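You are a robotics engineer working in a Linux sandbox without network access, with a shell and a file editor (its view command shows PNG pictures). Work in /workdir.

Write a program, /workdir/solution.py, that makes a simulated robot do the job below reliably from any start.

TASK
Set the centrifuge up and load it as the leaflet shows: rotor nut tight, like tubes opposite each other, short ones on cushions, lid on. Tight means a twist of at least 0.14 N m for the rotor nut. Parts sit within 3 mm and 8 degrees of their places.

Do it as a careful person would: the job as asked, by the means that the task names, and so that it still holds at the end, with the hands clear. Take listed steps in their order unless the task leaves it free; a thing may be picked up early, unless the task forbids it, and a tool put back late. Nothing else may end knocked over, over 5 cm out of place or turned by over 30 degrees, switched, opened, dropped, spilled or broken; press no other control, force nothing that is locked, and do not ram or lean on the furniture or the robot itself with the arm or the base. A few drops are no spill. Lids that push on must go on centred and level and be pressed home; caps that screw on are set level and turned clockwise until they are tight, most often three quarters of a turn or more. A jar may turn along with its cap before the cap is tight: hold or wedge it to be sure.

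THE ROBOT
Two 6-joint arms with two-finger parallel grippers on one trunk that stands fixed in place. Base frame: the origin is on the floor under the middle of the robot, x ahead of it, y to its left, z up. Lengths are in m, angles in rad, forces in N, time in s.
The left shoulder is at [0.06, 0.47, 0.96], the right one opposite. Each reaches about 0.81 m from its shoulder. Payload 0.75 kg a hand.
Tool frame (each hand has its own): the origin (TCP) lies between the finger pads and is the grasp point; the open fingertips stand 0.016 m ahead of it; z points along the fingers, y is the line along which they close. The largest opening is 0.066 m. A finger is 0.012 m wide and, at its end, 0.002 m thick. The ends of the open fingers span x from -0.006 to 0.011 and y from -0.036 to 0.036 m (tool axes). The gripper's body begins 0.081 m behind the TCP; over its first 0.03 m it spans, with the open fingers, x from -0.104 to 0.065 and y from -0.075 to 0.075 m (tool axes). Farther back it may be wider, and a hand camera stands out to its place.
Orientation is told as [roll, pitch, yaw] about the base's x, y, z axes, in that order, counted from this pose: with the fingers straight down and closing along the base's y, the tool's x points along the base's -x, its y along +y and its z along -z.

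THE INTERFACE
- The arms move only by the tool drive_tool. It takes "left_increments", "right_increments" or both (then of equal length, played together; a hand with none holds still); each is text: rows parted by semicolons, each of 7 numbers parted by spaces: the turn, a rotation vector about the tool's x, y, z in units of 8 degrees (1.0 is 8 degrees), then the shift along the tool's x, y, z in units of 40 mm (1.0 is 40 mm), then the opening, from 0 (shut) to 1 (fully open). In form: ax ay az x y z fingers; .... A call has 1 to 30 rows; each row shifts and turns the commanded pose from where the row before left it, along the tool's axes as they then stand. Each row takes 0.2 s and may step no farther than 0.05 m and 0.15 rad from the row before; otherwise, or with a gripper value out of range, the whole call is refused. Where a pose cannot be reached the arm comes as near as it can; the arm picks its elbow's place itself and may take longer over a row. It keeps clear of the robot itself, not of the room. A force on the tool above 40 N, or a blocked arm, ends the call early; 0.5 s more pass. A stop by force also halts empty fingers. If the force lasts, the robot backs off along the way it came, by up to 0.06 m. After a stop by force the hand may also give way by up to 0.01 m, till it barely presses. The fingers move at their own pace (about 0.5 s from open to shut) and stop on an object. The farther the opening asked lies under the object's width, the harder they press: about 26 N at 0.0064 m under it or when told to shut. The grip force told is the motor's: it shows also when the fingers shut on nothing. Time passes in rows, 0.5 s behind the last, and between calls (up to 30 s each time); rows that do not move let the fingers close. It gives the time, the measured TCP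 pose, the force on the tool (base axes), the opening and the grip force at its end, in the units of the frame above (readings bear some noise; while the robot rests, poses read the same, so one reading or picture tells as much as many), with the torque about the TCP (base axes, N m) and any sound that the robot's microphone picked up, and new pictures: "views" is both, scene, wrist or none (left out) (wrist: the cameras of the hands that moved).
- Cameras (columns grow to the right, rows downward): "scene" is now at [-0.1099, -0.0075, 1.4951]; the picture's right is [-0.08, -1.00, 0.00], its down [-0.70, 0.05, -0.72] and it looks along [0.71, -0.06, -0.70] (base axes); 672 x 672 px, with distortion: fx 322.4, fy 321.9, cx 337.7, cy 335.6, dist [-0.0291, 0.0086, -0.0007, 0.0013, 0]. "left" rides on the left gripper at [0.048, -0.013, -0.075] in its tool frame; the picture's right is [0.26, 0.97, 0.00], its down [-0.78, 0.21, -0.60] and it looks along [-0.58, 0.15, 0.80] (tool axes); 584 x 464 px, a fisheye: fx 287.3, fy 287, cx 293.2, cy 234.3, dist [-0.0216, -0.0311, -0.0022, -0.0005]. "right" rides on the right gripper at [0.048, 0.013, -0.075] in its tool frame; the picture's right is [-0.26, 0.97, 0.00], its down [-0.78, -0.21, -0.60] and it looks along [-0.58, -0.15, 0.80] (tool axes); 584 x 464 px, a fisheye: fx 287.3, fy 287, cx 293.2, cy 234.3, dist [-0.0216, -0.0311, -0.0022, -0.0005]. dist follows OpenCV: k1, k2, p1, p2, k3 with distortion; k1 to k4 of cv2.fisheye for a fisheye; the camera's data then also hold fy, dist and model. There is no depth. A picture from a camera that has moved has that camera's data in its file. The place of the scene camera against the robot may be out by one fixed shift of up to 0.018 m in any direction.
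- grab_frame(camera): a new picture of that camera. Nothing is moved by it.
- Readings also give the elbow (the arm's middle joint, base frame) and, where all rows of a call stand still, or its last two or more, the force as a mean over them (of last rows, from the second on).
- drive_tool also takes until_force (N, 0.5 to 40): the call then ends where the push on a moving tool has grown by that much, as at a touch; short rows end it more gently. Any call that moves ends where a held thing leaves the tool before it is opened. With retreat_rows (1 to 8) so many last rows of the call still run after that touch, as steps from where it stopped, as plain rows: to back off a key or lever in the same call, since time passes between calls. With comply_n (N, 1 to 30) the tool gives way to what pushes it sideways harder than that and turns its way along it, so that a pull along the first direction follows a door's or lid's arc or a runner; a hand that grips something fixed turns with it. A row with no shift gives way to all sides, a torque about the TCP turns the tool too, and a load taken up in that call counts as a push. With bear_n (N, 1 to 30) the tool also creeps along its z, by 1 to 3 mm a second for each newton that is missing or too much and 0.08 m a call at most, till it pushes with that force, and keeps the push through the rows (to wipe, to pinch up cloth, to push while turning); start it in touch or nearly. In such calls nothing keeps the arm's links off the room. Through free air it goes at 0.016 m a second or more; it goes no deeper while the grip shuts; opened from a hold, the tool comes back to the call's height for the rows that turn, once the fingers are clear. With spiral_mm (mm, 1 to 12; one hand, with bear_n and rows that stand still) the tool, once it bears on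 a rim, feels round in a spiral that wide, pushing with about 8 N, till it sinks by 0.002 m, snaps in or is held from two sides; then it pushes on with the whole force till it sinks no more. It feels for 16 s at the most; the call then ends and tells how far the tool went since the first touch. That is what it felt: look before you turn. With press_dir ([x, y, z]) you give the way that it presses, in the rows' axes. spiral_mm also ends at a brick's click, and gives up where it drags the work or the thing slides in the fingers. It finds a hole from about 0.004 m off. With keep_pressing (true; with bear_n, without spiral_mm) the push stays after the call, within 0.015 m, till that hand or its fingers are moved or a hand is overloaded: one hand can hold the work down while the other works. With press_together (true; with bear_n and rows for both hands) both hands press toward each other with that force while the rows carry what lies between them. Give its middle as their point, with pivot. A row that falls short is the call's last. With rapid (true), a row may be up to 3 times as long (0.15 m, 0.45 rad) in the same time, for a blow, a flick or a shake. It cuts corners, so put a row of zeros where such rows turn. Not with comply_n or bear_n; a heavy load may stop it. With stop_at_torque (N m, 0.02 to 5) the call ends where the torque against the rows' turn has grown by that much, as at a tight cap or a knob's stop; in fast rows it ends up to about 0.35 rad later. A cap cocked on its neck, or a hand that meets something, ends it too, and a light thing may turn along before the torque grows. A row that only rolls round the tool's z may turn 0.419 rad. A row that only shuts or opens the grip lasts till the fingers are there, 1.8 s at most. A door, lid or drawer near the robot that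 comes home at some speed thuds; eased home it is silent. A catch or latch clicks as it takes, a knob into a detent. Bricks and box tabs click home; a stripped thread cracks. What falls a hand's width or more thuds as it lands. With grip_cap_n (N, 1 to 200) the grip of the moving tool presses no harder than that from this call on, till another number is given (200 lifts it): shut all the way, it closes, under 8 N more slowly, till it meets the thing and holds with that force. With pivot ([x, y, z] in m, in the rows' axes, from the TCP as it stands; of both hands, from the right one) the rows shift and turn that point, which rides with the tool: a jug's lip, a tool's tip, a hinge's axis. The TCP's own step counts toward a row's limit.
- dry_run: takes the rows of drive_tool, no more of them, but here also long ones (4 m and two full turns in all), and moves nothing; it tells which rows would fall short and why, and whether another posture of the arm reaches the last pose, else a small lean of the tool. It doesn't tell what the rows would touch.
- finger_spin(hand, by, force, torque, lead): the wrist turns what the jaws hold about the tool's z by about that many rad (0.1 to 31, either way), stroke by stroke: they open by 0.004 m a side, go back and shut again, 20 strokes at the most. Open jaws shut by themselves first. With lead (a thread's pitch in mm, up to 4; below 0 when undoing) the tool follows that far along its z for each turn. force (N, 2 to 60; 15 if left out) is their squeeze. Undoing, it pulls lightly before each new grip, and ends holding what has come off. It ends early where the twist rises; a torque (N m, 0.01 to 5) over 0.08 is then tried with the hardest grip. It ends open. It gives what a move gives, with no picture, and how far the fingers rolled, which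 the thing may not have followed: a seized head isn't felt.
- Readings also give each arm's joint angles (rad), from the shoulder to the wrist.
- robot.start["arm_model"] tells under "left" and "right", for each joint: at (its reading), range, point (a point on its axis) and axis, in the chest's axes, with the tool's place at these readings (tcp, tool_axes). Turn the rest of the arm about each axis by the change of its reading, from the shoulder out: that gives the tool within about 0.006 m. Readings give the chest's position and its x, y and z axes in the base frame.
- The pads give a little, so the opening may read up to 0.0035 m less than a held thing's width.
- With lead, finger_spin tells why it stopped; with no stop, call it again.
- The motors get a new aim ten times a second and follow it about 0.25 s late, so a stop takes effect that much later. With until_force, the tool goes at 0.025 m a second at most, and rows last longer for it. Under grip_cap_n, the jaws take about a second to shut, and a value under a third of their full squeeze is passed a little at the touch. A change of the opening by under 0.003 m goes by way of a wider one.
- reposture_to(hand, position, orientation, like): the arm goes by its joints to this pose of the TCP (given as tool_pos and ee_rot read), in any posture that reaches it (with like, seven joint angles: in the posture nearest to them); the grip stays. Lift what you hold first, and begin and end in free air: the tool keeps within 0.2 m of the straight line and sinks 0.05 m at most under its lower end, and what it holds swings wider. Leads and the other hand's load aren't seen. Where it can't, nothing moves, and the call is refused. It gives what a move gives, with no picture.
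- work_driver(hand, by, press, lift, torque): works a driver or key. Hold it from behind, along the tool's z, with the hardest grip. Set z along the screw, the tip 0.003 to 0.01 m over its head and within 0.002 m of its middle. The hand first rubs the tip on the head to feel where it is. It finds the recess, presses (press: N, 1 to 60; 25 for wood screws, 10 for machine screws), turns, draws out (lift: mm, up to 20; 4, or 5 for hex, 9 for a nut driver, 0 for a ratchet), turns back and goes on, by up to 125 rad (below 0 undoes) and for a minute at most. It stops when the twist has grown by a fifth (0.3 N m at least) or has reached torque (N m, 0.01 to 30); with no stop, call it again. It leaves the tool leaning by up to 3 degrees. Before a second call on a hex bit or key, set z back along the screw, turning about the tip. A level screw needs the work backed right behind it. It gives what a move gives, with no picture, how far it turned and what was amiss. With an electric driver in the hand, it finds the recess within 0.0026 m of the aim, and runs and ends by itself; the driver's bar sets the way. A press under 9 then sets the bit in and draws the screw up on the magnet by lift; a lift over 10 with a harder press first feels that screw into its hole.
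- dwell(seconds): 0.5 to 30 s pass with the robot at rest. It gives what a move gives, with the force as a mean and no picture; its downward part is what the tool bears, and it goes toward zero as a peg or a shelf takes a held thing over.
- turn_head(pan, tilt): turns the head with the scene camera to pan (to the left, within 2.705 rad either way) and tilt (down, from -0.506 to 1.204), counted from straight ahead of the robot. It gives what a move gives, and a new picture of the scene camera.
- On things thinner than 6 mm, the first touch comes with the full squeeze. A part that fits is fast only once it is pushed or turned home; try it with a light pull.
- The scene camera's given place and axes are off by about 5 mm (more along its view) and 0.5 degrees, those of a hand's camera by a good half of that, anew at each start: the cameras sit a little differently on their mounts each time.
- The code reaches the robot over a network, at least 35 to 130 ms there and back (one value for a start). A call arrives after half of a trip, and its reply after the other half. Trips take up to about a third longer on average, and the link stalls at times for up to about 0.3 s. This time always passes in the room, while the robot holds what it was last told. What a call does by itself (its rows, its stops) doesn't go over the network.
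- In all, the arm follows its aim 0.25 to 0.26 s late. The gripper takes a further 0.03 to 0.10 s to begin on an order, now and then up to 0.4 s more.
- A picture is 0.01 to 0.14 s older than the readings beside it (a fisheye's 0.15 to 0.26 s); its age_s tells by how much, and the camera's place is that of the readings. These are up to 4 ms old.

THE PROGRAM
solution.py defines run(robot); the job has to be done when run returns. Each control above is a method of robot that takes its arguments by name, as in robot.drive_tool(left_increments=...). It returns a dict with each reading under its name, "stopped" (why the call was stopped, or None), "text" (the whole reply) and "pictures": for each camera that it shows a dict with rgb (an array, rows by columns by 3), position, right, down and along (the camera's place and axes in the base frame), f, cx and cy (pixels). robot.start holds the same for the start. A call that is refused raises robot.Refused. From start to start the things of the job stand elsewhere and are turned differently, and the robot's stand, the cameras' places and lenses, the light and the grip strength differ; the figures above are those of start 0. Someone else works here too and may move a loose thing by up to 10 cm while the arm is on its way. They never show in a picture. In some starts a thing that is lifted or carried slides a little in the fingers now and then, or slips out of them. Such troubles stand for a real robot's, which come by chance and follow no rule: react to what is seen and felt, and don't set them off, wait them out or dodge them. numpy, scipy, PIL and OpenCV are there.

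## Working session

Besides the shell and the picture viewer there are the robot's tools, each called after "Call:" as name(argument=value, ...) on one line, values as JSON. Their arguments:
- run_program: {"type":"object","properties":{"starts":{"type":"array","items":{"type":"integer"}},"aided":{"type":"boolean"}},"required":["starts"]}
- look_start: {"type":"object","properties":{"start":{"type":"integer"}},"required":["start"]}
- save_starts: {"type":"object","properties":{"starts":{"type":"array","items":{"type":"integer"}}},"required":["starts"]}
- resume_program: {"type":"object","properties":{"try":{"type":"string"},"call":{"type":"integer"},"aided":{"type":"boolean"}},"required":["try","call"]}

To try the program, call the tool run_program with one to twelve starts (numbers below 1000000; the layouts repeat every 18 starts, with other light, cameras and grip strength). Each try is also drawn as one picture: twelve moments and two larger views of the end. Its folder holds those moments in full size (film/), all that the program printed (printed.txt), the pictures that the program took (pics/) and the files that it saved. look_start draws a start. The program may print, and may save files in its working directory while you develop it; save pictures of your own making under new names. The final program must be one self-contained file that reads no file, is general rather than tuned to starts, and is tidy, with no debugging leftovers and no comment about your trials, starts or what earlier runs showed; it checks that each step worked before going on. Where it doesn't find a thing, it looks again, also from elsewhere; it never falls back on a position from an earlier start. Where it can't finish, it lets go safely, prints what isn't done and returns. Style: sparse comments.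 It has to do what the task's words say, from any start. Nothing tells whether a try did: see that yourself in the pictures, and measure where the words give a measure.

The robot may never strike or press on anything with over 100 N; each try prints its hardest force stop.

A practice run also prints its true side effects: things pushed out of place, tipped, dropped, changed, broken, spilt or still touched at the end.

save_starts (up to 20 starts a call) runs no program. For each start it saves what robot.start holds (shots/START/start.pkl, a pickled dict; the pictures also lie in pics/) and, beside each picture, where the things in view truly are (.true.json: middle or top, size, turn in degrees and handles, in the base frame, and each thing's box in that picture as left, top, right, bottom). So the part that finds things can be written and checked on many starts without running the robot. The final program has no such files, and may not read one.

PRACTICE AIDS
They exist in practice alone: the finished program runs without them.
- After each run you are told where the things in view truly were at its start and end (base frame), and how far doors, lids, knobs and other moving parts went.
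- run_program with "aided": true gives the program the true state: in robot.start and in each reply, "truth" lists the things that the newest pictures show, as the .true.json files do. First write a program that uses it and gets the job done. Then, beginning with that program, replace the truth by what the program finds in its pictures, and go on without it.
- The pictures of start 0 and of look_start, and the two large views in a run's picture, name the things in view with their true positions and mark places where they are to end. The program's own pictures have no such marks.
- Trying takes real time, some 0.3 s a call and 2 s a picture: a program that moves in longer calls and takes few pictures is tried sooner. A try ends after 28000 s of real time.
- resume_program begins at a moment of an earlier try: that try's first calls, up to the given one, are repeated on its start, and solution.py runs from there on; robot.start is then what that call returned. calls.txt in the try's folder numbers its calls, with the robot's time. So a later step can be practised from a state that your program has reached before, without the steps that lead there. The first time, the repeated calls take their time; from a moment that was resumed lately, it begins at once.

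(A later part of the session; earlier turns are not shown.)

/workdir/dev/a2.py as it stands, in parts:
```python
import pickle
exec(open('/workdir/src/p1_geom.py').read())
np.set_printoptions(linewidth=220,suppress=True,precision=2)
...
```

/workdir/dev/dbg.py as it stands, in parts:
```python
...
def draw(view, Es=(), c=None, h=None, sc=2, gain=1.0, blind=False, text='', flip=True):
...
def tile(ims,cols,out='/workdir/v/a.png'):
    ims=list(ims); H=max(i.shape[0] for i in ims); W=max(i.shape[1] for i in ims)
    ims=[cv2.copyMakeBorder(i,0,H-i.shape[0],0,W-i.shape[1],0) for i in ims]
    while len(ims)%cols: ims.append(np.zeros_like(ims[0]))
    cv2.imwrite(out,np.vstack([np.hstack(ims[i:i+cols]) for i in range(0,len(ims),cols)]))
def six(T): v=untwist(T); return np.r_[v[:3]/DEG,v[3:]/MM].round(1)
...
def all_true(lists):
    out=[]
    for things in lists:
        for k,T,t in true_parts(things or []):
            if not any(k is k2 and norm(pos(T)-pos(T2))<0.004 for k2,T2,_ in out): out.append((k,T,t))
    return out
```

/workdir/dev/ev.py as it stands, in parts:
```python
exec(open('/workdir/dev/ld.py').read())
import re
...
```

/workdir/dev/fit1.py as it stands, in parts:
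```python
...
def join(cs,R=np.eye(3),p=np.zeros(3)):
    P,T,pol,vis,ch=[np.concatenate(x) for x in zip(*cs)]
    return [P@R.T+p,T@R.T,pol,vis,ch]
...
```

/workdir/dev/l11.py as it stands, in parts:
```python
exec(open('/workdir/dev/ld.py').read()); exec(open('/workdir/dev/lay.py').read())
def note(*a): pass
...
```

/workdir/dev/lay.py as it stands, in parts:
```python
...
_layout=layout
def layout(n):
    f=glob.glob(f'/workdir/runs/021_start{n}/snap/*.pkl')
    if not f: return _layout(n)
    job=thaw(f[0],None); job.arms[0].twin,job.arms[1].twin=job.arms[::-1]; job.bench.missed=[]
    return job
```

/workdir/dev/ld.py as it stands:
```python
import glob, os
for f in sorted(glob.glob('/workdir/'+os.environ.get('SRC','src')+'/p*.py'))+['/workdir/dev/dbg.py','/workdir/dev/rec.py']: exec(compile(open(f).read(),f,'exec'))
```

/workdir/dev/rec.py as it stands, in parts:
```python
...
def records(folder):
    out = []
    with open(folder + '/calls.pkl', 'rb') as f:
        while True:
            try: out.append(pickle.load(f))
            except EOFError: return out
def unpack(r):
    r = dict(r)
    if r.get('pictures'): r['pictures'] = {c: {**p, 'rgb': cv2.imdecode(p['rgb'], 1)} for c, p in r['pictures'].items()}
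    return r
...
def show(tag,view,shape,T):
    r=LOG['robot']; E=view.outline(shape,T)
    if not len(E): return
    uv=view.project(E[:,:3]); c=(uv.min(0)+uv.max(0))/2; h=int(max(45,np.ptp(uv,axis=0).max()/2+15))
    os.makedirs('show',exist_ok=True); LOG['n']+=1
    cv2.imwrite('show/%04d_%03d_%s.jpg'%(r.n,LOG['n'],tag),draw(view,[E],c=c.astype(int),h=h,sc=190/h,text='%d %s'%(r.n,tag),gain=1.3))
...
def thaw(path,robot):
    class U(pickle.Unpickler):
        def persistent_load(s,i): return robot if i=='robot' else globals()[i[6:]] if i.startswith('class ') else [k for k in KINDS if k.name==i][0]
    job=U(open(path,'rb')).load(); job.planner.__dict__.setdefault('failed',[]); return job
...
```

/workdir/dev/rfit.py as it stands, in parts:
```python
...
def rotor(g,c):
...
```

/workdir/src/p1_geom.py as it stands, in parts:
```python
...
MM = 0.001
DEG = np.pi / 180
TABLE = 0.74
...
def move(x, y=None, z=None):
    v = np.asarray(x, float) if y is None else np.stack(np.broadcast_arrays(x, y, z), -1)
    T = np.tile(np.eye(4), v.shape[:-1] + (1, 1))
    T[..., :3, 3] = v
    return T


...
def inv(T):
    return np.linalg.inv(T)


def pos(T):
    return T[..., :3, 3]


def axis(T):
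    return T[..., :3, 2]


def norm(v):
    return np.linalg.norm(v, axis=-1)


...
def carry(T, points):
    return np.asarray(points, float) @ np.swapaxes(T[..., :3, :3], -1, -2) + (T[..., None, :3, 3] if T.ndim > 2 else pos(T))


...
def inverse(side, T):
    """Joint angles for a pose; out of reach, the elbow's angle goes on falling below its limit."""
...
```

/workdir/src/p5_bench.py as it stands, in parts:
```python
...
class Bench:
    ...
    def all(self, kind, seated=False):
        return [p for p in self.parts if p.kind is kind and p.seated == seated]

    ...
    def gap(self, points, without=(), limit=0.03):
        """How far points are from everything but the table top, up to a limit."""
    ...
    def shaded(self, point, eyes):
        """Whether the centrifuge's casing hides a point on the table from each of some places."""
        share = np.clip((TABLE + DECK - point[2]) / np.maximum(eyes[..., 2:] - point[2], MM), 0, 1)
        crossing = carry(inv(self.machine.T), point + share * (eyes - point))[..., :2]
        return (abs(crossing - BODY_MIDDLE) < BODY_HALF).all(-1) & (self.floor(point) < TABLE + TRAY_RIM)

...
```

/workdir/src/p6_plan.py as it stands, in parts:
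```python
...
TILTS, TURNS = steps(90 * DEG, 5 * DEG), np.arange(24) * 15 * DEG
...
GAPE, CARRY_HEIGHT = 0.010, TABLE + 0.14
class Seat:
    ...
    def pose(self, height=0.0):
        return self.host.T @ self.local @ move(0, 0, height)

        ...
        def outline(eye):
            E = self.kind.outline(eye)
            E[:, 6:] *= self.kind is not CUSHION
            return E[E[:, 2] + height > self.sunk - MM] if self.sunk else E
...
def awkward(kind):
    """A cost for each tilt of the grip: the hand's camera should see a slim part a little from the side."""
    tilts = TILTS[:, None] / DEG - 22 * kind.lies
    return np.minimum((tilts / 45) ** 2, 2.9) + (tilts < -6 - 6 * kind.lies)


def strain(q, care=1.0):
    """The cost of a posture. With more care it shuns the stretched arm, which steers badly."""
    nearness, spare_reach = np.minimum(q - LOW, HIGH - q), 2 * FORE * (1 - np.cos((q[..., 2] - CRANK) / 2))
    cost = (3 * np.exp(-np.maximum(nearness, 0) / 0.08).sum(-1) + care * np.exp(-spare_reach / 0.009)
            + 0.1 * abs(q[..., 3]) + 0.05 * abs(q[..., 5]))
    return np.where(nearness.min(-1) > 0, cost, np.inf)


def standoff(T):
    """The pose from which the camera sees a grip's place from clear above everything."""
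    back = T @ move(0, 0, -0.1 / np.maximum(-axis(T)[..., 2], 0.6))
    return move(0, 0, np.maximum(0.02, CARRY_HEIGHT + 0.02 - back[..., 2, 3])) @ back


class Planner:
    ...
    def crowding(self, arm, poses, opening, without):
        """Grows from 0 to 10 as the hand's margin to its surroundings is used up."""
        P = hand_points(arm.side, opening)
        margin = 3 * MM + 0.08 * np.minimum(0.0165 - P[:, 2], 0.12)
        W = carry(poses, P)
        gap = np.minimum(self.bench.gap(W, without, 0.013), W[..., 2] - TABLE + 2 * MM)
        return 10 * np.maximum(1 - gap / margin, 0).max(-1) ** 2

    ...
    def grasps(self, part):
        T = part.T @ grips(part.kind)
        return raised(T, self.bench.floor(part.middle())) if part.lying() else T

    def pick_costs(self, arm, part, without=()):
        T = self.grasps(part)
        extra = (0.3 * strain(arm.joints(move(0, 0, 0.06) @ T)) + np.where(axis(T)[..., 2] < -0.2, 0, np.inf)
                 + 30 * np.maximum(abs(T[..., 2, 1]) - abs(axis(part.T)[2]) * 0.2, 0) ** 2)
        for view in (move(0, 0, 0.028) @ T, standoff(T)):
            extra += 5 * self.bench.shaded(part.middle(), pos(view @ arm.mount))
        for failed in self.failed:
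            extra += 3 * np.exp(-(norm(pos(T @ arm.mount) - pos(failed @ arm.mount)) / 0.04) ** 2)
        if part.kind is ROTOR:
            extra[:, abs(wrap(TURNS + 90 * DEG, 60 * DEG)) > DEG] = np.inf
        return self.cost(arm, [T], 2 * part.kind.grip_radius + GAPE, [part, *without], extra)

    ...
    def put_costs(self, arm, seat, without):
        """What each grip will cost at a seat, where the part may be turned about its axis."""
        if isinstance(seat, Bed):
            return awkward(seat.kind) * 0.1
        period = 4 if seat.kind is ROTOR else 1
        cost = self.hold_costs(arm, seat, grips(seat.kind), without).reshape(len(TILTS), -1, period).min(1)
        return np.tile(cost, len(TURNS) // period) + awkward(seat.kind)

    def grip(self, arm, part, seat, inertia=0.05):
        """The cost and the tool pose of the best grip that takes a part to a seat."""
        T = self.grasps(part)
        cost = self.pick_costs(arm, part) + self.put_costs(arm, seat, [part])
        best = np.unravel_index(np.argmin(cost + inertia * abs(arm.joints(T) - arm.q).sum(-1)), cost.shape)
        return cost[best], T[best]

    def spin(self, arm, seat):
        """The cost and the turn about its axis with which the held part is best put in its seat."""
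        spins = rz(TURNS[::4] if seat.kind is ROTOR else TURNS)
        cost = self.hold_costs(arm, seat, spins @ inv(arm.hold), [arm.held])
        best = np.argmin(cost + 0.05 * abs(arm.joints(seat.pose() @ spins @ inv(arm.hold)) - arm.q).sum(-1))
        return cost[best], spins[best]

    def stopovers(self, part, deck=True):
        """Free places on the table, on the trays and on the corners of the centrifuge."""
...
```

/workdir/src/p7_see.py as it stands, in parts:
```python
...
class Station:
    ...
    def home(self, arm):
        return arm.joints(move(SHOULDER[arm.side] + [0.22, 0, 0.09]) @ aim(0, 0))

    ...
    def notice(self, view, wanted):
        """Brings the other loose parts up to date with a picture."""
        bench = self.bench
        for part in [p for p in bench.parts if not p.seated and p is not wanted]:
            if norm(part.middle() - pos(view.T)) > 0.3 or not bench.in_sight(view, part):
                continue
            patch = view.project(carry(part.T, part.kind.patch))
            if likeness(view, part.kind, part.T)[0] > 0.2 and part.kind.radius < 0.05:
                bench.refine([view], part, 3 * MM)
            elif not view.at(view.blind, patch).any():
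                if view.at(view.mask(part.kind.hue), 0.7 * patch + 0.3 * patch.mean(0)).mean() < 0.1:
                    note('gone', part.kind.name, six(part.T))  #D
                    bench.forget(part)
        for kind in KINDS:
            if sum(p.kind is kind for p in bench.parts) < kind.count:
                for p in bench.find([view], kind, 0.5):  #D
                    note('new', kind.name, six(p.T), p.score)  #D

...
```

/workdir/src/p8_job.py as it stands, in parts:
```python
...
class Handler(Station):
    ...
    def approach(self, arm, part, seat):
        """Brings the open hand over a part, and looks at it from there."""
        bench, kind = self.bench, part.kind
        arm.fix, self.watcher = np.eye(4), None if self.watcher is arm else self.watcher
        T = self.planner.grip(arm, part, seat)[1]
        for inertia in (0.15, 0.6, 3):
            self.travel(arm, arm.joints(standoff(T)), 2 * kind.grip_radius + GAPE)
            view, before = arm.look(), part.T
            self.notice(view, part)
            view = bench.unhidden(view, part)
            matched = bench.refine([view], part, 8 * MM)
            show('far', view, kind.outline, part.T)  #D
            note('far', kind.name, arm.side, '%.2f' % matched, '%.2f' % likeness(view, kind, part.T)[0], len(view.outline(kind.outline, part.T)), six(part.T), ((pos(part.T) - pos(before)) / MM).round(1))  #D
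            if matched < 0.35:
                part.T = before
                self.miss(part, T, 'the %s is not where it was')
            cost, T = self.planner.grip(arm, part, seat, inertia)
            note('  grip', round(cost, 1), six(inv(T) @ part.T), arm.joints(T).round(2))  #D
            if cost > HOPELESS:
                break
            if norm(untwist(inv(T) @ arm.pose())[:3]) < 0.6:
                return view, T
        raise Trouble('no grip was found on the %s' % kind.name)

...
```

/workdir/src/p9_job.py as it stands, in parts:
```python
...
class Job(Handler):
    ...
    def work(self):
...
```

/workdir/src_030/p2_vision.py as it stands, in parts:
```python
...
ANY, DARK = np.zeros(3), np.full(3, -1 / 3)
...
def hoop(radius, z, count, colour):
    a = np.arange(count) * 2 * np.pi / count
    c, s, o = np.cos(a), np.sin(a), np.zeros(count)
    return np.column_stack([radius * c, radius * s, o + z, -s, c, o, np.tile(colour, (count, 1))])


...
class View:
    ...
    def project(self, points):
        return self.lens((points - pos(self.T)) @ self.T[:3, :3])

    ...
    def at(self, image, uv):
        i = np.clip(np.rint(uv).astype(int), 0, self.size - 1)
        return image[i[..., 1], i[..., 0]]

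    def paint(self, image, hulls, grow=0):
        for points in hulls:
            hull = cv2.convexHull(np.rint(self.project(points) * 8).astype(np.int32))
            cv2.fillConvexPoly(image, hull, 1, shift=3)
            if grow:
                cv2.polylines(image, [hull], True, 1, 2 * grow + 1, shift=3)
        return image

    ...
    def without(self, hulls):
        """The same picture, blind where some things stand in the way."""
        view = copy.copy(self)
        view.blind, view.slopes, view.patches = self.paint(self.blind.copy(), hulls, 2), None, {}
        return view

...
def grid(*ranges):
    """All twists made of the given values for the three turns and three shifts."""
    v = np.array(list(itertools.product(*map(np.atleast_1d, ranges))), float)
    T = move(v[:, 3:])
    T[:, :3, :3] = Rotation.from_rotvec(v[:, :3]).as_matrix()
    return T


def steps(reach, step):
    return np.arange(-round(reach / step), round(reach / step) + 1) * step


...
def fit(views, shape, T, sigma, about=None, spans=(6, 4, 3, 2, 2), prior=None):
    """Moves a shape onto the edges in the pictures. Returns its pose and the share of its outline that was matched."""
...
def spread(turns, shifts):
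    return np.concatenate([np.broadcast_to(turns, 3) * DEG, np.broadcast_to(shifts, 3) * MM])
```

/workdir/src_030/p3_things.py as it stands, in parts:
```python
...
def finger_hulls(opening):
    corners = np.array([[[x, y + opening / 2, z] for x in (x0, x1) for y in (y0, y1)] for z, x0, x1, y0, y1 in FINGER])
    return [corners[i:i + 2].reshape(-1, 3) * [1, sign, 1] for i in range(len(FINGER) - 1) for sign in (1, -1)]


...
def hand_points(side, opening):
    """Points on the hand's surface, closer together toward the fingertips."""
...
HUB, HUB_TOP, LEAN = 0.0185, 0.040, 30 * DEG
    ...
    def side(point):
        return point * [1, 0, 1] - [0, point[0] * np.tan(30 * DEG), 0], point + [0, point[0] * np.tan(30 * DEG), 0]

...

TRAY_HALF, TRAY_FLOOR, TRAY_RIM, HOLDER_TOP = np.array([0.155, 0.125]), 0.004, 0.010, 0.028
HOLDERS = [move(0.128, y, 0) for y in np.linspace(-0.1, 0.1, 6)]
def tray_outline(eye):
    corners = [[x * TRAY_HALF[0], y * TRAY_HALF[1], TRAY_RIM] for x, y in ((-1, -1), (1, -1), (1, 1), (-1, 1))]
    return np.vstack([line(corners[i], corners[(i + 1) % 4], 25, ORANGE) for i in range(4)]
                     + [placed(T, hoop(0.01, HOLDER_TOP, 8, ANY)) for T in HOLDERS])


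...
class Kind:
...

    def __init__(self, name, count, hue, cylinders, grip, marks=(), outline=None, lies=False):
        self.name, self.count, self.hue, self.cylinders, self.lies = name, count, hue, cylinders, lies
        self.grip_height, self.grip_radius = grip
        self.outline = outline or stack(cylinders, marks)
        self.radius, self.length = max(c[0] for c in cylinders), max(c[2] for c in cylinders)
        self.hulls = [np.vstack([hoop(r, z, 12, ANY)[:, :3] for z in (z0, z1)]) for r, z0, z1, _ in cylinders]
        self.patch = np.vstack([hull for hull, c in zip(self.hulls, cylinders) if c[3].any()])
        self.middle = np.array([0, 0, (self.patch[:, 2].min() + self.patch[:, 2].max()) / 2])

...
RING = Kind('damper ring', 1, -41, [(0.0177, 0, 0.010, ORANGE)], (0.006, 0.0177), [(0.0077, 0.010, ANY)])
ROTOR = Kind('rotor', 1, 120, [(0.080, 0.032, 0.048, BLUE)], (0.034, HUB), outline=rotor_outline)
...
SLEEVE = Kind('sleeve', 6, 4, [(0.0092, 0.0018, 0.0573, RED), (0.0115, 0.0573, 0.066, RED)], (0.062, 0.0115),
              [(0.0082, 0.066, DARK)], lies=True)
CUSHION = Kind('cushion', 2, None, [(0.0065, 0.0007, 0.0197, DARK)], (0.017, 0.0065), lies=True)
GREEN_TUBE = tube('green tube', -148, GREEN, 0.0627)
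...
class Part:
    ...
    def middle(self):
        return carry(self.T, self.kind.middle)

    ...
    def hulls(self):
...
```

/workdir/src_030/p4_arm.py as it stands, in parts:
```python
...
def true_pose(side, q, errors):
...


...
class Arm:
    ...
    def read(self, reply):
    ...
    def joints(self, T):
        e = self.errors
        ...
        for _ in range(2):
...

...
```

```bash
cd /workdir; cat > dev/plan.py <<'E'
# planner-only walk through the job, from the survey snapshots of earlier runs
exec(open('/workdir/dev/ld.py').read()); exec(open('/workdir/dev/lay.py').read())
out=[]
def note(*a):
    if a[0]=='slide': out.append('slide%s%.1f'%(a[1][0],a[2]))
    if a[0]=='room' and a[1]: out.append(str([(k[:4],c) for k,c in a[1]]))
    if a[0]=='pairs' and V: out.append(str(a[1].round(1).tolist()))
    if a[0]=='TROUBLE': out.append('!!'+str(a[1]))
V=os.environ.get('V')
snapshot=lambda *a:0
class Stop(BaseException): pass
def bring(s,a,p,seat):
    c,T=s.planner.grip(a,p,seat); q=a.joints(T); a.held,a.hold=p,inv(T)@p.T
    e=a.joints(seat.pose(max(seat.release,0))@s.planner.spin(a,seat)[1]@inv(a.hold))[2] if not isinstance(seat,Bed) else 9; a.held=None
    tilt=np.degrees(np.arctan2(-axis(a.hold)[0],-axis(a.hold)[2]))
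    if V or c>3.5 or e<0.7 or isinstance(seat,Stopover) or p.kind is CUSHION: out.append('%s:%s%.1f/%.0f/e%.2f,%.2f%s'%(p.kind.name[:3],a.side[0],c,tilt,q[2],e,'>%s'%pos(seat.pose())[:2].round(2) if isinstance(seat,Stopover) else ''))
    p.T=seat.pose()
    if not isinstance(seat,Stopover): p.seated=True; seat.part=p
oslide=Job.slide
def slide(s,by):
    n=[0]
    def travel(*a):
        n[0]+=1
        if n[0]==2: raise Stop
    s.travel=travel
    try: oslide(s,by)
    except Stop: pass
    s.bench.machine.T=move(by*0.93,0,0)@s.bench.machine.T
def hunt(s,k):
    while sum(p.kind is k for p in s.bench.parts)<k.count:
        out.append('(added %s)'%k.name); s.bench.parts.append(Part(k,s.planner.stopovers(Part(k,move(0,0,0)),False)[0].pose()))
def fasten(s,nut,rotor): nut.T=rotor.T@move(0,0,HUB_TOP)
Job.bring,Job.slide,Job.hunt,Job.fasten,Job.press,Job.inspect,Job.recover=bring,slide,hunt,fasten,lambda *a:0,lambda *a:0,lambda *a:0
def load(n):
    fs=[f for f in sorted(glob.glob('/workdir/runs/0[2-9]*_start*')) if int(f.split('start')[1])%18==n and f.split('/')[-1][:3] not in ('020','022','023','024','027','028') and glob.glob(f+'/snap/*')]
    if not fs: return _layout(n)
    job=thaw(sorted(glob.glob(fs[-1]+'/snap/*.pkl'))[0],None); job.arms[0].twin,job.arms[1].twin=job.arms[::-1]; job.bench.missed=[]; job.seats={}
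    return job
for n in map(int,sys.argv[1:]):
    t0=time.time(); job=load(n); job.robot=type('R',(),{'Refused':KeyError}); del out[:]
    for a in job.arms: a.q=job.home(a)
    try: job.work()
    except (Trouble,Missing) as t: out.append('FAIL %s'%t)
    print('L%d'%n,' '.join(out).replace("'",''),'%.0fs'%(time.time()-t0),flush=True)
E
export OMP_NUM_THREADS=1; (python3 dev/plan.py 0 1 2 3 4 5 6 7 8 > /tmp/a.txt 2>&1 & python3 dev/plan.py 9 10 11 12 13 14 15 16 17 > /tmp/b.txt 2>&1; wait); cat /tmp/a.txt /tmp/b.txt | cut -c1-600
```

```text
L0 dam:l3.9/-30/e0.90,0.86 cus:l1.1/10/e2.37,0.94 cus:l4.5/55/e1.80,1.26 43s
L1 [(slee, [28.4, 6.9, 5.7, 1.2]), (damp, [10.0, 10.0, 10.0, 10.0, 10.0, 10.0])] slidel4.4 slider2.1 sle:r1.4/45/e0.83,1.63>[ 0.51 -0.62] slidel8.1 slider2.2 dam:l13.6/50/e0.90,1.29>[ 0.33 -0.05] cus:r0.9/10/e1.09,1.30 cus:l0.2/20/e2.20,1.25>[ 0.33 -0.05] cus:r0.8/10/e1.49,1.58 69s
L2 [(slee, [32.1, 18.1, 18.6, 2.0])] slidel2.1 slider2.9 sle:l3.2/50/e0.78,1.70>[0.46 0.56] slidel2.2 slider2.2 cus:l0.9/10/e1.40,1.16 cus:l1.2/10/e2.32,0.98 53s
L3 [(damp, [5.3, 5.3, 5.3, 5.3, 5.3, 5.3, 5.3])] dam:l16.1/50/e0.86,1.41>[ 0.37 -0.04] rot:l9.3/40/e1.49,0.60 sle:l0.5/40/e0.99,1.54>[ 0.37 -0.04] sle:l3.4/55/e0.76,1.42>[ 0.37 -0.04] cus:r1.4/10/e0.84,1.44 cus:l0.2/15/e1.89,1.04>[ 0.37 -0.04] cus:r0.8/10/e1.35,1.26 63s
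L4 [(slee, [15.2, 7.9, 3.2])] slidel2.1 slider2.8 cus:l1.0/10/e2.47,1.35 cus:l1.6/15/e1.62,1.39 43s
L5 [(slee, [16.3, 3.7])] slidel2.6 slider2.2 sle:r4.1/45/e0.62,1.63 cus:l1.0/10/e1.60,1.01 cus:l4.3/60/e1.72,1.44 45s
L6 (added rotor nut) cus:l0.9/10/e2.07,1.31 cus:l1.0/10/e2.22,1.19 47s
L7 [(slee, [20.7, 3.1])] slidel2.2 slider2.5 sle:l3.9/45/e0.68,1.43 cus:l1.2/10/e0.97,0.96 cus:l1.7/15/e1.08,0.96 48s
L8 (added cushion) cus:l2.5/20/e2.14,0.91 cus:l2.9/20/e1.93,0.85 36s
L9 [(damp, [87.0, 63.7, 18.3, 4.1, 4.1]), (roto, [23.5, 9.9, 5.0, 1.0])] slidel4.1 slider2.1 dam:r5.7/45/e0.79,1.73>[ 0.42 -0.62] rot:r1.0/25/e0.90,1.44>[ 0.62 -0.62] slidel4.2 slider2.3 cus:l4.4/60/e1.45,1.05 cus:l0.2/10/e1.94,1.03>[ 0.31 -0.05] cus:r0.8/10/e1.56,1.64 60s
L10 cus:l4.6/55/e1.65,1.34 cus:l6.6/15/e1.08,1.00 gre:r7.9/-90/e0.71,1.48 43s
L11 [(slee, [4.4, 4.4, 4.4, 2.5]), (gree, [32.9, 18.0, 4.0, 1.3])] slidel2.1 slider3.1 gre:l2.5/40/e0.80,1.37>[0.63 0.32] slidel2.3 slider2.3 sle:r4.5/65/e0.80,1.35 cus:l1.0/10/e2.40,1.09 cus:l1.3/10/e2.25,0.94 44s
L12 [(slee, [32.3, 3.7]), (cush, [14.6, 14.6, 14.6, 14.6, 14.6, 14.6])] slidel2.5 slider2.1 sle:l4.2/45/e0.60,1.20 cus:l1.3/10/e1.50,0.99 cus:l14.6/20/e1.36,1.69>[0.33 0.04] cus:r0.9/10/e1.01,1.29 54s
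L13 [(slee, [48.5, 40.7, 8.3, 3.5])] slidel2.9 slider2.1 sle:r3.7/50/e0.67,1.54>[ 0.49 -0.58] slidel2.2 slider2.3 cus:l1.1/10/e2.08,0.92 cus:l0.8/40/e1.06,1.06>[ 0.35 -0.15] cus:r0.9/10/e1.85,1.03 62s
L14 cus:l1.1/10/e2.46,1.04 cus:l2.8/75/e1.48,1.33 39s
L15 [(damp, [86.7, 72.5, 68.8, 42.7, 30.8, 6.1, 3.0])] slidel2.6 slider2.2 dam:r4.0/40/e0.76,1.65>[ 0.51 -0.53] slidel2.2 slider2.5 cus:l2.5/20/e2.04,0.90 cus:l3.0/25/e1.24,0.99 56s
L16 [(damp, [113.2, 90.4, 74.8, 31.4, 10.1, 2.5]), (gree, [31.0, 16.9, 3.9])] slidel2.4 slider2.3 dam:l3.6/35/e0.75,1.76>[0.47 0.49] gre:r3.0/55/e0.84,1.50>[ 0.53 -0.53] slidel2.2 slider2.4 cus:l2.4/20/e1.87,0.97 cus:l2.5/20/e1.74,0.92 58s
L17 [(slee, [18.0, 5.8, 3.7]), (roto, [59.1, 23.7, 15.2, 4.4, 4.4])] slidel2.1 slider2.8 sle:r4.0/55/e0.74,1.48>[ 0.51 -0.45] rot:l4.7/45/e0.78,1.56>[0.53 0.59] slidel2.3 slider2.2 cus:l0.8/10/e1.78,1.34 cus:l1.0/10/e2.38,1.18 61s
```

```bash
cd /workdir; cat > /tmp/t.py <<'E'
import sys; sys.argv=sys.argv[:1]
exec(open('/workdir/dev/plan.py').read())
ims=[]
for n in (0,1,2,3,10,12):
    job=load(n); b=job.bench; M=b.machine.T
    s=pickle.load(open(f'/workdir/shots/{n}/start.pkl','rb')); v=View(s['pictures']['scene'])
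    front=max(t[0,3] for t in b.trays)-TRAY_HALF[0]
    P=pos(grid(0,0,0,front+np.arange(0.01,0.37,0.02),M[1,3]+np.array([-0.52,0.52]),TABLE)); Q=pos(grid(0,0,0,front+np.array([0.01,0.35]),M[1,3]+steps(0.52,0.02),TABLE))
    ims.append(draw(v,[P,Q],sc=0.95,text='L%d'%n)[60:520])
    print(n,pos(M).round(3),[(p.kind.name[:4],pos(p.T)[:2].round(3).tolist()) for p in b.parts if p.kind in (RING,CUSHION,GREEN_TUBE,ROTOR)])
tile(ims,3)
E
python3 /tmp/t.py
```

```text
0 [ 0.45 -0.05  0.74] [('roto', [0.434, 0.285]), ('damp', [0.705, 0.274]), ('gree', [0.486, -0.512]), ('gree', [0.724, -0.381]), ('cush', [0.313, 0.331]), ('cush', [0.419, 0.411])]
1 [ 0.45 -0.14  0.74] [('roto', [0.443, 0.185]), ('damp', [0.649, 0.056]), ('gree', [0.638, -0.315]), ('gree', [0.626, -0.499]), ('cush', [0.295, 0.056]), ('cush', [0.27, 0.247])]
2 [0.46 0.06 0.74] [('roto', [0.415, 0.387]), ('damp', [0.619, 0.269]), ('gree', [0.696, -0.317]), ('gree', [0.748, -0.257]), ('cush', [0.593, 0.455]), ('cush', [0.303, 0.312])]
3 [ 0.46 -0.13  0.74] [('roto', [0.444, 0.181]), ('damp', [0.656, 0.072]), ('gree', [0.709, -0.422]), ('gree', [0.614, -0.272]), ('cush', [0.345, 0.066]), ('cush', [0.488, 0.319])]
10 [ 0.44 -0.05  0.74] [('damp', [0.425, 0.156]), ('roto', [0.44, 0.285]), ('cush', [0.561, 0.216]), ('gree', [0.607, -0.4]), ('cush', [0.613, 0.417]), ('gree', [0.605, -0.402])]
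12 [ 0.45 -0.05  0.74] [('roto', [0.41, 0.269]), ('damp', [0.46, 0.434]), ('gree', [0.612, -0.275]), ('gree', [0.621, -0.441]), ('cush', [0.516, 0.231]), ('cush', [0.518, 0.162])]
```

View /workdir/v/a.png

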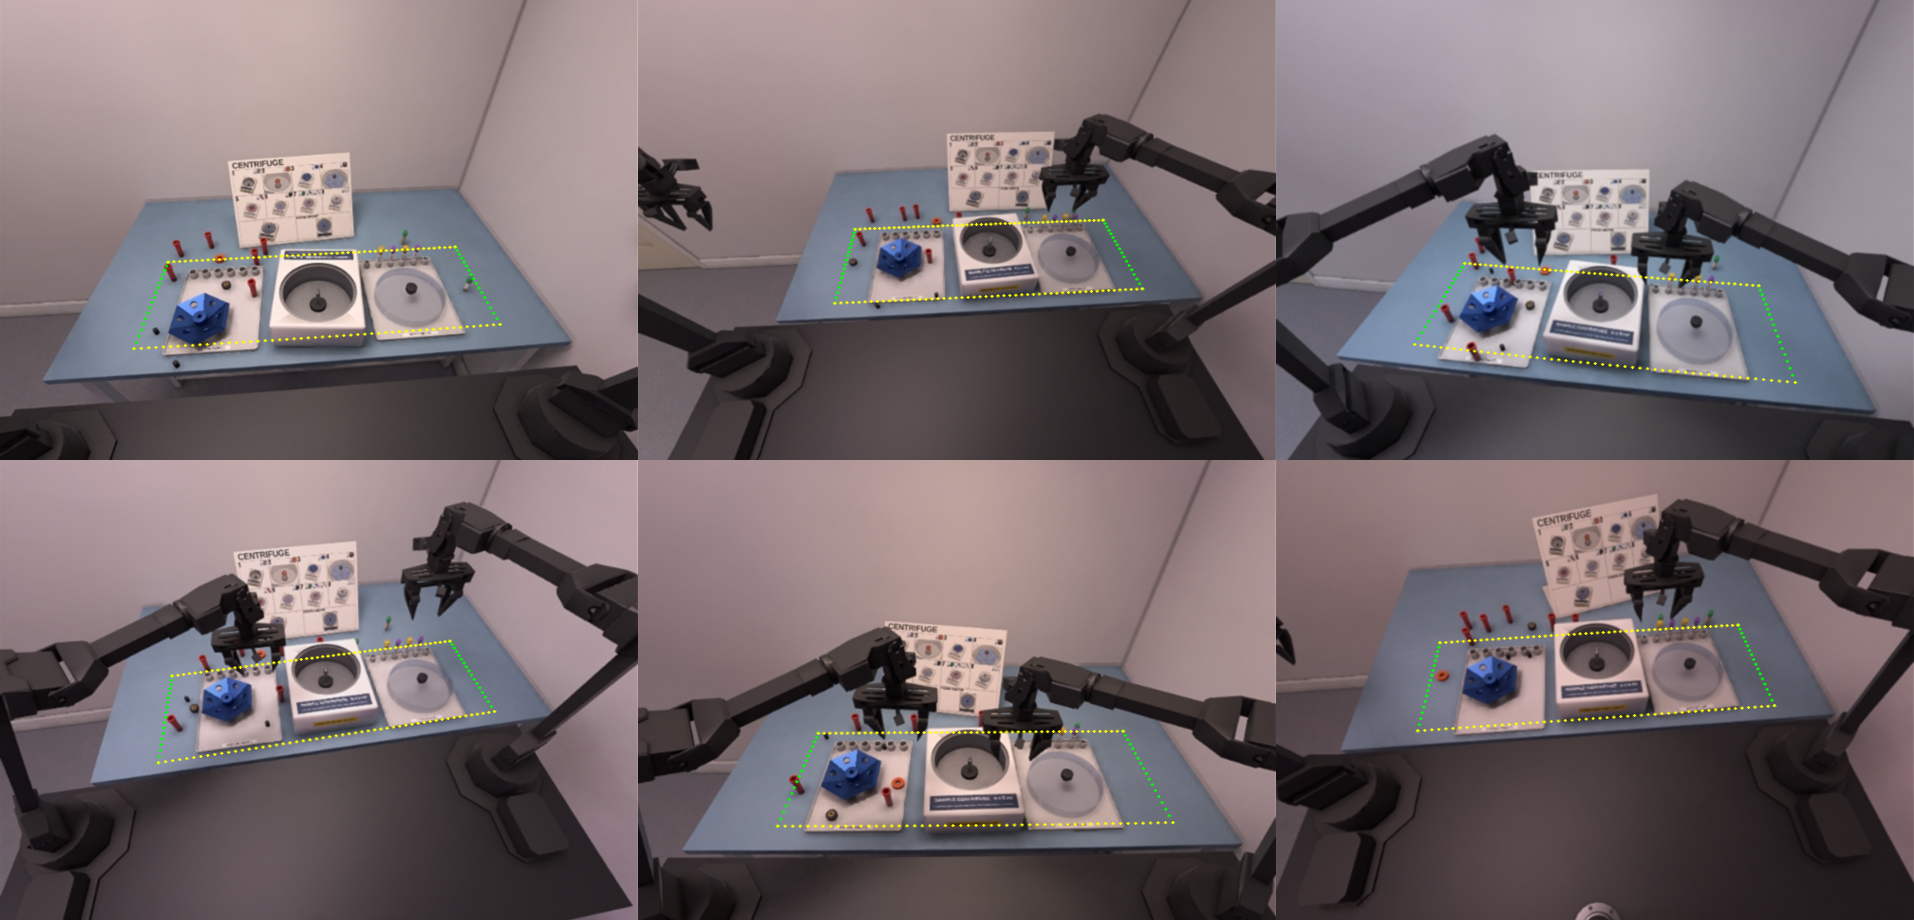

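```bash
cd /workdir; ls -d runs/*start{10,12,28,30} 2>/dev/null; cat > /tmp/t.py <<'E'
import sys; sys.argv=sys.argv[:1]
exec(open('/workdir/dev/plan.py').read())
ims=[]
for run,Ps in (('021_start12',[[0.516,0.231,0.755],[0.518,0.162,0.755]]),('021_start10',[[0.561,0.216,0.755],[0.607,-0.4,0.77]])):
  f='/workdir/runs/'+run
  if not glob.glob(f+'/snap/*.pkl'): print('nosnap',run); os.system('tail -3 %s/log.txt'%f); continue
  R=records(f); job=thaw(sorted(glob.glob(f+'/snap/*.pkl'))[0],None)
  print([six(t) for t in job.bench.trays]); print([(t['name'],t['centre']) for k,T,t in all_true([r[2].get('truth') for r in R]) if k in (CUSHION,GREEN_TUBE)])
  for P in Ps:
    c=[]
    for n,(name,kw,r) in enumerate(R):
        if name!='grab_frame' or kw['camera']=='scene': continue
        p=unpack(r)['pictures'][kw['camera']]; v=View(p); a=[a for a in job.arms if a.side==kw['camera']][0]
        q=inverse(a.side,v.T@inv(a.told_mount)); v.T=true_pose(a.side,q,a.errors)@a.mount; v.rgb=p['rgb'].astype(np.float32)
        uv=v.project(np.array(P)); d=norm(np.array(P)-pos(v.T))
        if not v.at(v.blind,uv) and (20<uv).all() and (uv<v.size-20).all(): c.append((d,n,v,uv))
    c.sort(key=first)
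    for d,n,v,uv in c[:3]: ims.append(draw(v,c=uv.astype(int),h=int(20/d),sc=130/int(20/d),text='%d %.2f'%(n,d),gain=1.4))
tile(ims,6)
E
python3 /tmp/t.py
```

```text
runs/008_start10
runs/021_start12
[array([ -0. ,   0. ,   0.6, 404.6, 239.7, 740. ]), array([   0. ,    0. ,    3.1,  432.5, -317.8,  740. ])]
[('tube cushion', [0.52, 0.158, 0.754]), ('short green-capped tube', [0.607, -0.274, 0.771]), ('tube cushion', [0.518, 0.226, 0.754])]
nosnap 021_start10tail: cannot open '/workdir/runs/021_start10/log.txt' for reading: No such file or directory
```

View /workdir/v/a.png

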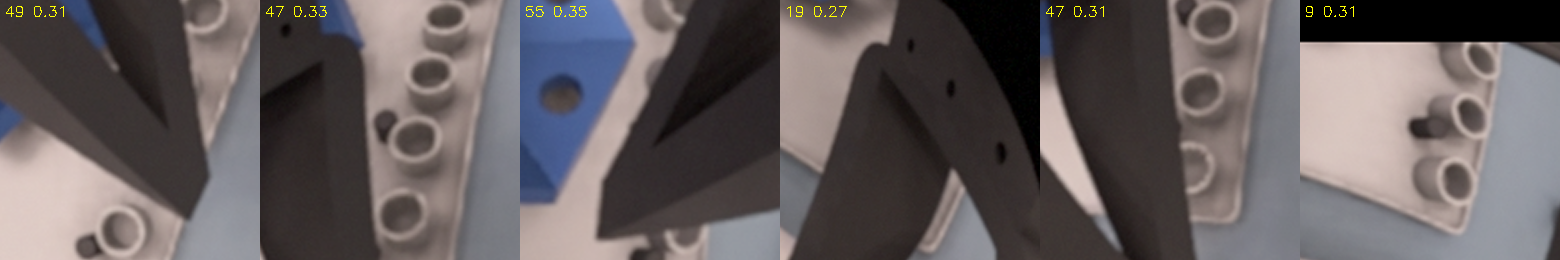

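```bash
cd /workdir; cat > /tmp/t.py <<'E'
import sys; sys.argv=sys.argv[:1]
exec(open('/workdir/dev/plan.py').read())
for n,k in ((1,RING),(3,RING),(12,CUSHION)):
    job=load(n); b=job.bench; pl=job.planner
    print(n,'leaflet',six(b.leaflet),'trays',six(b.trays[0]),[(p.kind.name[:4],pos(p.T)[:2].round(3).tolist()) for p in b.parts if norm(pos(p.T)-pos(b.all(k)[-1].T))<0.12])
    if n==12: b.parts.remove(b.all(ROTOR)[0]); [b.parts.remove(p) for p in b.all(SLEEVE)]
    for p in b.all(k):
      a=job.arms[0]; c=pl.pick_costs(a,p); G=pl.grasps(p)
      for ti in range(16,34,2):
        j=c[ti].argmin(); T=G[ti,j]
        if c[ti,j]<25: print('  tilt %d turn %d cost %.1f strain %.1f crowd %.1f (w/o parts %.1f) shade %d%d'%(TILTS[ti]/DEG,TURNS[j]/DEG,c[ti,j],strain(a.joints(T)),pl.crowding(a,T[None],2*k.grip_radius+GAPE,[p])[0],pl.crowding(a,T[None],2*k.grip_radius+GAPE,b.parts)[0],b.shaded(p.middle(),pos(move(0,0,0.028)@T@a.mount)),b.shaded(p.middle(),pos(standoff(T)@a.mount))),a.joints(T).round(2))
      print()
    if n==3:
        for s in pl.stopovers(p): print(pos(s.pose()).round(2),np.round(pl.put_costs(a,s,[p]).min(1)[22:32],1),[round((pl.pick_costs(x,Part(k,s.pose()),[p])+awkward(k)).min(),1) for x in job.arms])
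E
python3 /tmp/t.py
```

```text
1 leaflet [  -0.    -0.    -0.5  702.7 -209.9  740. ] trays [ -0.    0.   -0.  438.8 154.9 740. ] [('slee', [0.679, 0.135]), ('slee', [0.621, -0.036]), ('damp', [0.649, 0.056])]
  tilt 50 turn 330 cost 11.1 strain 2.3 crowd 8.5 (w/o parts 8.5) shade 00 [ 0.61  1.14  0.9  -0.23  0.28  0.37]
  tilt 59 turn 345 cost 22.0 strain 2.8 crowd 19.0 (w/o parts 19.0) shade 00 [ 0.7   1.17  0.95 -1.39  0.4   1.71]

3 leaflet [   0.     0.     1.3  727.  -106.7  740. ] trays [ -0.    0.   -0.6 439.1 151.3 740. ] [('slee', [0.668, 0.137]), ('slee', [0.644, -0.005]), ('damp', [0.656, 0.072])]
  tilt 50 turn 345 cost 13.6 strain 2.6 crowd 10.8 (w/o parts 10.8) shade 00 [ 0.65  1.17  0.86 -0.76  0.45  1.05]

[0.29 0.37 0.74] [ 0.4  0.5  0.7  1.   1.4  1.8  2.4  4.3 20.2 52.8] [np.float64(0.0), np.float64(inf)]
[0.57 0.37 0.74] [ 0.3  0.4  0.6  0.8  1.   1.2  1.5  3.2 18.8 51.1] [np.float64(0.1), np.float64(inf)]
[0.45 0.39 0.74] [ 0.3  0.5  0.6  0.8  1.   1.2  1.5  3.2 18.8 51.1] [np.float64(0.0), np.float64(inf)]
[0.33 0.13 0.74] [ 0.3  0.5  0.6  0.8  1.   5.2 15.4 23.9 28.8 50.6] [np.float64(0.0), np.float64(0.8)]
[0.33 0.23 0.74] [ 0.5  0.5  0.7  0.9  1.7  1.5  5.7 13.  22.2 46.8] [np.float64(0.0), np.float64(inf)]
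[0.45 0.07 0.74] [ 0.3  1.2  6.3 17.4 30.3 48.4 51.8 67.3 74.1 74.6] [np.float64(0.2), np.float64(23.3)]
[ 0.41 -0.63  0.74] [inf inf inf inf inf inf inf inf inf inf] [np.float64(inf), np.float64(0.0)]
[ 0.33 -0.63  0.74] [inf inf inf inf inf inf inf inf inf inf] [np.float64(inf), np.float64(0.0)]
[ 0.51 -0.63  0.74] [inf inf inf inf inf inf inf inf inf inf] [np.float64(inf), np.float64(0.0)]
[ 0.63 -0.61  0.74] [inf inf inf inf inf inf inf inf inf inf] [np.float64(inf), np.float64(0.2)]
[ 0.63 -0.39  0.74] [inf inf inf inf inf inf inf inf inf inf] [np.float64(inf), np.float64(0.4)]
[ 0.63 -0.47  0.74] [inf inf inf inf inf inf inf inf inf inf] [np.float64(inf), np.float64(0.3)]
[ 0.37 -0.23  0.84] [ inf  inf  inf  inf  inf  inf  inf  8.6 26.1 21.4] [np.float64(7.0), np.float64(1.1)]
[ 0.37 -0.04  0.84] [1.3 1.4 1.6 1.8 2.  2.3 2.5 2.8 3.1 3.5] [np.float64(1.3), np.float64(1.1)]
[ 0.55 -0.23  0.84] [inf inf inf inf inf inf inf inf inf inf] [np.float64(inf), np.float64(1.1)]
[ 0.56 -0.04  0.84] [inf inf inf 8.6 3.1 2.4 2.7 3.  3.4 3.7] [np.float64(2.3), np.float64(1.6)]
12 leaflet [   0.     0.    16.5  757.8 -117.9  740. ] trays [ -0.    0.    0.6 404.6 239.7 740. ] [('cush', [0.516, 0.231]), ('cush', [0.518, 0.162])]
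  tilt -10 turn 330 cost 4.3 strain 0.1 crowd 4.1 (w/o parts 4.1) shade 00 [ 0.49  0.94  1.03  0.02  1.3  -0.08]
  tilt 0 turn 330 cost 1.7 strain 0.0 crowd 1.6 (w/o parts 1.6) shade 00 [ 0.49  0.8   1.29  0.02  1.   -0.08]
  tilt 10 turn 330 cost 0.3 strain 0.0 crowd 0.3 (w/o parts 0.3) shade 00 [ 0.48  0.7   1.5   0.02  0.71 -0.07]
  tilt 20 turn 330 cost 0.4 strain 0.1 crowd 0.3 (w/o parts 0.3) shade 00 [ 0.48  0.63  1.68  0.02  0.42 -0.07]
  tilt 29 turn 345 cost 10.5 strain 1.4 crowd 9.0 (w/o parts 9.0) shade 00 [ 0.54  0.6   1.82 -0.66  0.22  0.88]
  tilt 40 turn 345 cost 12.7 strain 1.8 crowd 10.3 (w/o parts 10.3) shade 00 [ 0.56  0.6   1.94 -1.92  0.21  2.15]
  tilt 50 turn 345 cost 11.2 strain 0.6 crowd 10.3 (w/o parts 10.3) shade 00 [ 0.58  0.63  2.03 -2.46  0.44  2.7 ]
  tilt 59 turn 345 cost 11.4 strain 2.0 crowd 9.1 (w/o parts 9.1) shade 00 [ 0.6   0.7   2.08 -2.61  0.72  2.87]

  tilt -10 turn 270 cost 15.4 strain 0.3 crowd 15.1 (w/o parts 15.1) shade 00 [ 0.64  0.98  0.94 -0.08  1.24 -0.93]
  tilt 0 turn 270 cost 16.3 strain 0.1 crowd 16.1 (w/o parts 16.1) shade 00 [ 0.59  0.89  1.11  0.06  1.05 -1.03]
  tilt 10 turn 270 cost 16.1 strain 0.1 crowd 15.9 (w/o parts 15.9) shade 00 [ 0.53  0.83  1.25  0.26  0.89 -1.2 ]
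  tilt 20 turn 270 cost 14.6 strain 0.1 crowd 14.4 (w/o parts 14.4) shade 00 [ 0.47  0.79  1.36  0.5   0.78 -1.43]
  tilt 29 turn 14 cost 16.6 strain 0.2 crowd 16.4 (w/o parts 16.4) shade 00 [ 0.74  0.76  1.49 -0.68  0.65  1.5 ]
  tilt 40 turn 14 cost 16.8 strain 0.2 crowd 16.6 (w/o parts 16.6) shade 00 [ 0.8   0.77  1.56 -1.02  0.66  1.86]
  tilt 50 turn 239 cost 18.8 strain 1.0 crowd 17.7 (w/o parts 17.7) shade 00 [ 0.29  1.08  0.98  0.95  1.34 -2.2 ]
```

```bash
cd /workdir; cat > /tmp/t.py <<'E'
import sys; sys.argv=sys.argv[:1]
exec(open('/workdir/dev/plan.py').read())
job=load(12); b=job.bench; pl=job.planner; a=job.arms[0]; b.machine.T=move(-0.02,0,0)@b.machine.T
b.parts.remove(b.all(ROTOR)[0]); [b.parts.remove(p) for p in b.all(SLEEVE)]
p=b.all(CUSHION)[1]; PAD0=PAD.copy()
for P in ([0.518,0.162],[0.52,0.158]):
  p.T=move(*P,0.744)
  for GAPE in (0.01,0.005):
    for dx,dz in ((0,0),(0.003,0),(-0.003,0),(0,0.002),(0.003,0.002),(-0.003,0.002)):
        PAD=PAD0+[dx,0,dz]; c=pl.pick_costs(a,p)+awkward(CUSHION); i,j=np.unravel_index(c.argmin(),c.shape); T=pl.grasps(p)[i,j]
        H=hand_points('left',0.013+GAPE); g=b.gap(carry(T,H),[p])
        print(P,GAPE,dx,dz,'%.1f tilt %d turn %d'%(c.min(),TILTS[i]/DEG,TURNS[j]/DEG),'gap %.1f'%(g.min()/MM),(H[g.argmin()]/MM).round())
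E
python3 /tmp/t.py
```

```text
[0.518, 0.162] 0.01 0 0 13.4 tilt -5 turn 270 gap -0.3 [-6. 12.  4.]
[0.518, 0.162] 0.01 0.003 0 13.2 tilt 10 turn 75 gap -0.5 [ -3. -11.  11.]
[0.518, 0.162] 0.01 -0.003 0 11.2 tilt 0 turn 255 gap 0.0 [10. 11. 11.]
[0.518, 0.162] 0.01 0 0.002 11.0 tilt -10 turn 270 gap 0.2 [10. 15. 11.]
[0.518, 0.162] 0.01 0.003 0.002 9.6 tilt 14 turn 75 gap 0.3 [ -3. -11.  11.]
[0.518, 0.162] 0.01 -0.003 0.002 8.7 tilt 29 turn 0 gap 0.2 [-1. 13. 16.]
[0.518, 0.162] 0.005 0 0 11.0 tilt 10 turn 29 gap -0.1 [  1. -13.  11.]
[0.518, 0.162] 0.005 0.003 0 8.5 tilt -25 turn 180 gap 0.7 [ 10. -13.  11.]
[0.518, 0.162] 0.005 -0.003 0 7.6 tilt 35 turn 0 gap 0.5 [-1. 10. 16.]
[0.518, 0.162] 0.005 0 0.002 10.0 tilt -10 turn 270 gap 0.4 [10. 13. 11.]
[0.518, 0.162] 0.005 0.003 0.002 5.3 tilt -29 turn 180 gap 1.4 [  8. -10.  16.]
[0.518, 0.162] 0.005 -0.003 0.002 3.4 tilt 35 turn 0 gap 1.4 [-1. 10. 16.]
[0.52, 0.158] 0.01 0 0 12.2 tilt 0 turn 285 gap -0.1 [10. 15. 11.]
[0.52, 0.158] 0.01 0.003 0 11.1 tilt 5 turn 90 gap 0.1 [ 11. -12.   4.]
[0.52, 0.158] 0.01 -0.003 0 10.3 tilt 0 turn 270 gap 0.2 [-3. 15. 11.]
[0.52, 0.158] 0.01 0 0.002 11.3 tilt -5 turn 285 gap 0.1 [-3. 11. 11.]
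[0.52, 0.158] 0.01 0.003 0.002 7.7 tilt 10 turn 90 gap 0.5 [ 10. -15.  11.]
[0.52, 0.158] 0.01 -0.003 0.002 7.7 tilt 10 turn 270 gap 0.5 [10. 11. 11.]
[0.52, 0.158] 0.005 0 0 9.8 tilt 0 turn 330 gap 0.3 [-3. -9. 11.]
[0.52, 0.158] 0.005 0.003 0 11.4 tilt 5 turn 90 gap 0.0 [ -3. -13.  11.]
[0.52, 0.158] 0.005 -0.003 0 9.3 tilt 0 turn 119 gap 0.5 [ -6. -16.   4.]
[0.52, 0.158] 0.005 0 0.002 7.8 tilt 10 turn 330 gap 0.4 [ 5. 13. 11.]
[0.52, 0.158] 0.005 0.003 0.002 6.6 tilt 14 turn 300 gap 0.7 [10. 13. 11.]
[0.52, 0.158] 0.005 -0.003 0.002 6.0 tilt 55 turn 345 gap 1.0 [ -1. -10.  16.]
```

```bash
cd /workdir; cat > dev/ed.py <<'E'
def sub(f,a,b,n=1):
    s=open(f).read(); assert s.count(a)>=1,(f,a); assert n==0 or s.count(a)==n,(f,a,s.count(a)); open(f,'w').write(s.replace(a,b))
p1,p2,p3,p4,p5,p6,p7,p8,p9=['/workdir/src/'+x+'.py' for x in 'p1_geom p2_vision p3_things p4_arm p5_bench p6_plan p7_see p8_job p9_job'.split()]
E
python3 - <<'E'
exec(open('/workdir/dev/ed.py').read())
sub(p3,"hoop(0.01, HOLDER_TOP, 8, ANY)) for T in HOLDERS])","hoop(CUP, HOLDER_TOP, 12, DARK)) for T in HOLDERS])")
sub(p3,"TRAY_HALF, TRAY_FLOOR, TRAY_RIM, HOLDER_TOP = np.array([0.155, 0.125]), 0.004, 0.010, 0.028","TRAY_HALF, TRAY_FLOOR, TRAY_RIM, HOLDER_TOP, CUP = np.array([0.155, 0.125]), 0.004, 0.010, 0.028, 0.0108")
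sub(p3,"outline=None, lies=False):","outline=None, lies=False, gape=0.010):")
sub(p3,"        self.grip_height, self.grip_radius = grip\n","        self.grip_height, self.grip_radius = grip\n        self.opening = 2 * self.grip_radius + gape\n")
sub(p3,"(0.017, 0.0065), lies=True)","(0.017, 0.0065), lies=True, gape=0.007)")
sub(p6,"2 * part.kind.grip_radius + GAPE","part.kind.opening",2)
sub(p8,"2 * kind.grip_radius + GAPE","kind.opening")
sub(p7,'''        bench = self.bench
        for part in [p for p in bench.parts if not p.seated and p is not wanted]:''','''        bench = self.bench
        for i, tray in enumerate(bench.trays):
            if wanted.kind.radius < 0.02 and norm(carry(tray, [pos(cup) for cup in HOLDERS]) - wanted.middle()).min() < 0.1:
                T, matched = fit([view.without([h for p in bench.parts for h in p.hulls()])], tray_outline, tray,
                                 spread([0, 0, 1], [4, 4, 0]), move(wanted.middle()), (9, 6, 4, 3))
                note('  tray %.2f' % matched, six(inv(tray) @ T))  #D
                show('tray', view, tray_outline, T)  #D
                bench.trays[i] = T if matched > 0.4 else tray
        for part in [p for p in bench.parts if not p.seated and p is not wanted]:''')
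E
cat > /tmp/t.py <<'E'
exec(open('/workdir/dev/ld.py').read())
ims=[]
for run in ('030_start44','030_start50','030_start43','030_start39'):
    f='/workdir/runs/'+run; R=records(f); snaps=sorted(glob.glob(f+'/snap/*.pkl'))
    for l in open(f+'/log.txt'):
        w=l.split()
        if len(w)>3 and w[2]=='far':
            n=int(w[0]); job=thaw([s for s in snaps if int(s[-8:-4])<n][-1],None); b=job.bench
            kw,r=R[n][1:]; p=unpack(r)['pictures'][kw['camera']]; a=[a for a in job.arms if a.side==kw['camera']][0]; v=View(p,a.white)
            q=inverse(a.side,v.T@inv(a.told_mount)); v.T=a.mount; v.paint(v.blind,finger_hulls(0.03),2); v.T=true_pose(a.side,q,a.errors)@a.mount
            P=np.array([float(x) for x in l.split('[')[1].split(']')[0].split()][3:])*MM
            for tray in b.trays:
                if norm(carry(tray,[pos(c) for c in HOLDERS])-P).min()<0.08:
                    vv=v.without([h for p in b.parts for h in p.hulls()])
                    T,m=fit([vv],tray_outline,tray,spread([0,0,1],[4,4,0]),move(P),(9,6,4,3))
                    print(run[-2:],n,round(m,2),len(vv.outline(tray_outline,T)),six(inv(move(P))@T@inv(tray)@move(P))[2:5])
                    if len(ims)<6 and n%2: ims.append(draw(v,[vv.outline(tray_outline,T)],sc=1.0))
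tile(ims,3)
E
python3 /tmp/t.py
```

```text
44 289 0.77 99 [-0.1 -1.7 -0.5]
44 321 0.76 97 [-0.3 -1.5 -0.7]
44 446 0.79 100 [-0.1  0.1 -0.6]
50 319 0.96 48 [ 0.2 -0.1  0.6]
50 537 0.89 117 [ 0.1  8.1 -2.9]
43 157 0.86 98 [-0.2 -0.7  0.8]
43 300 0.91 90 [-0.  -0.8  1.2]
43 361 0.96 96 [ 0.   0.7 -0.1]
43 576 0.94 108 [-0.  -0.4  0.3]
43 606 0.54 67 [ 1.   1.1 -0.2]
43 637 0.45 82 [-0.1  0.9 -0.1]
43 669 0.39 95 [-0.2  0.6  0.5]
43 731 0.68 78 [-0.5  1.3 -1.3]
```

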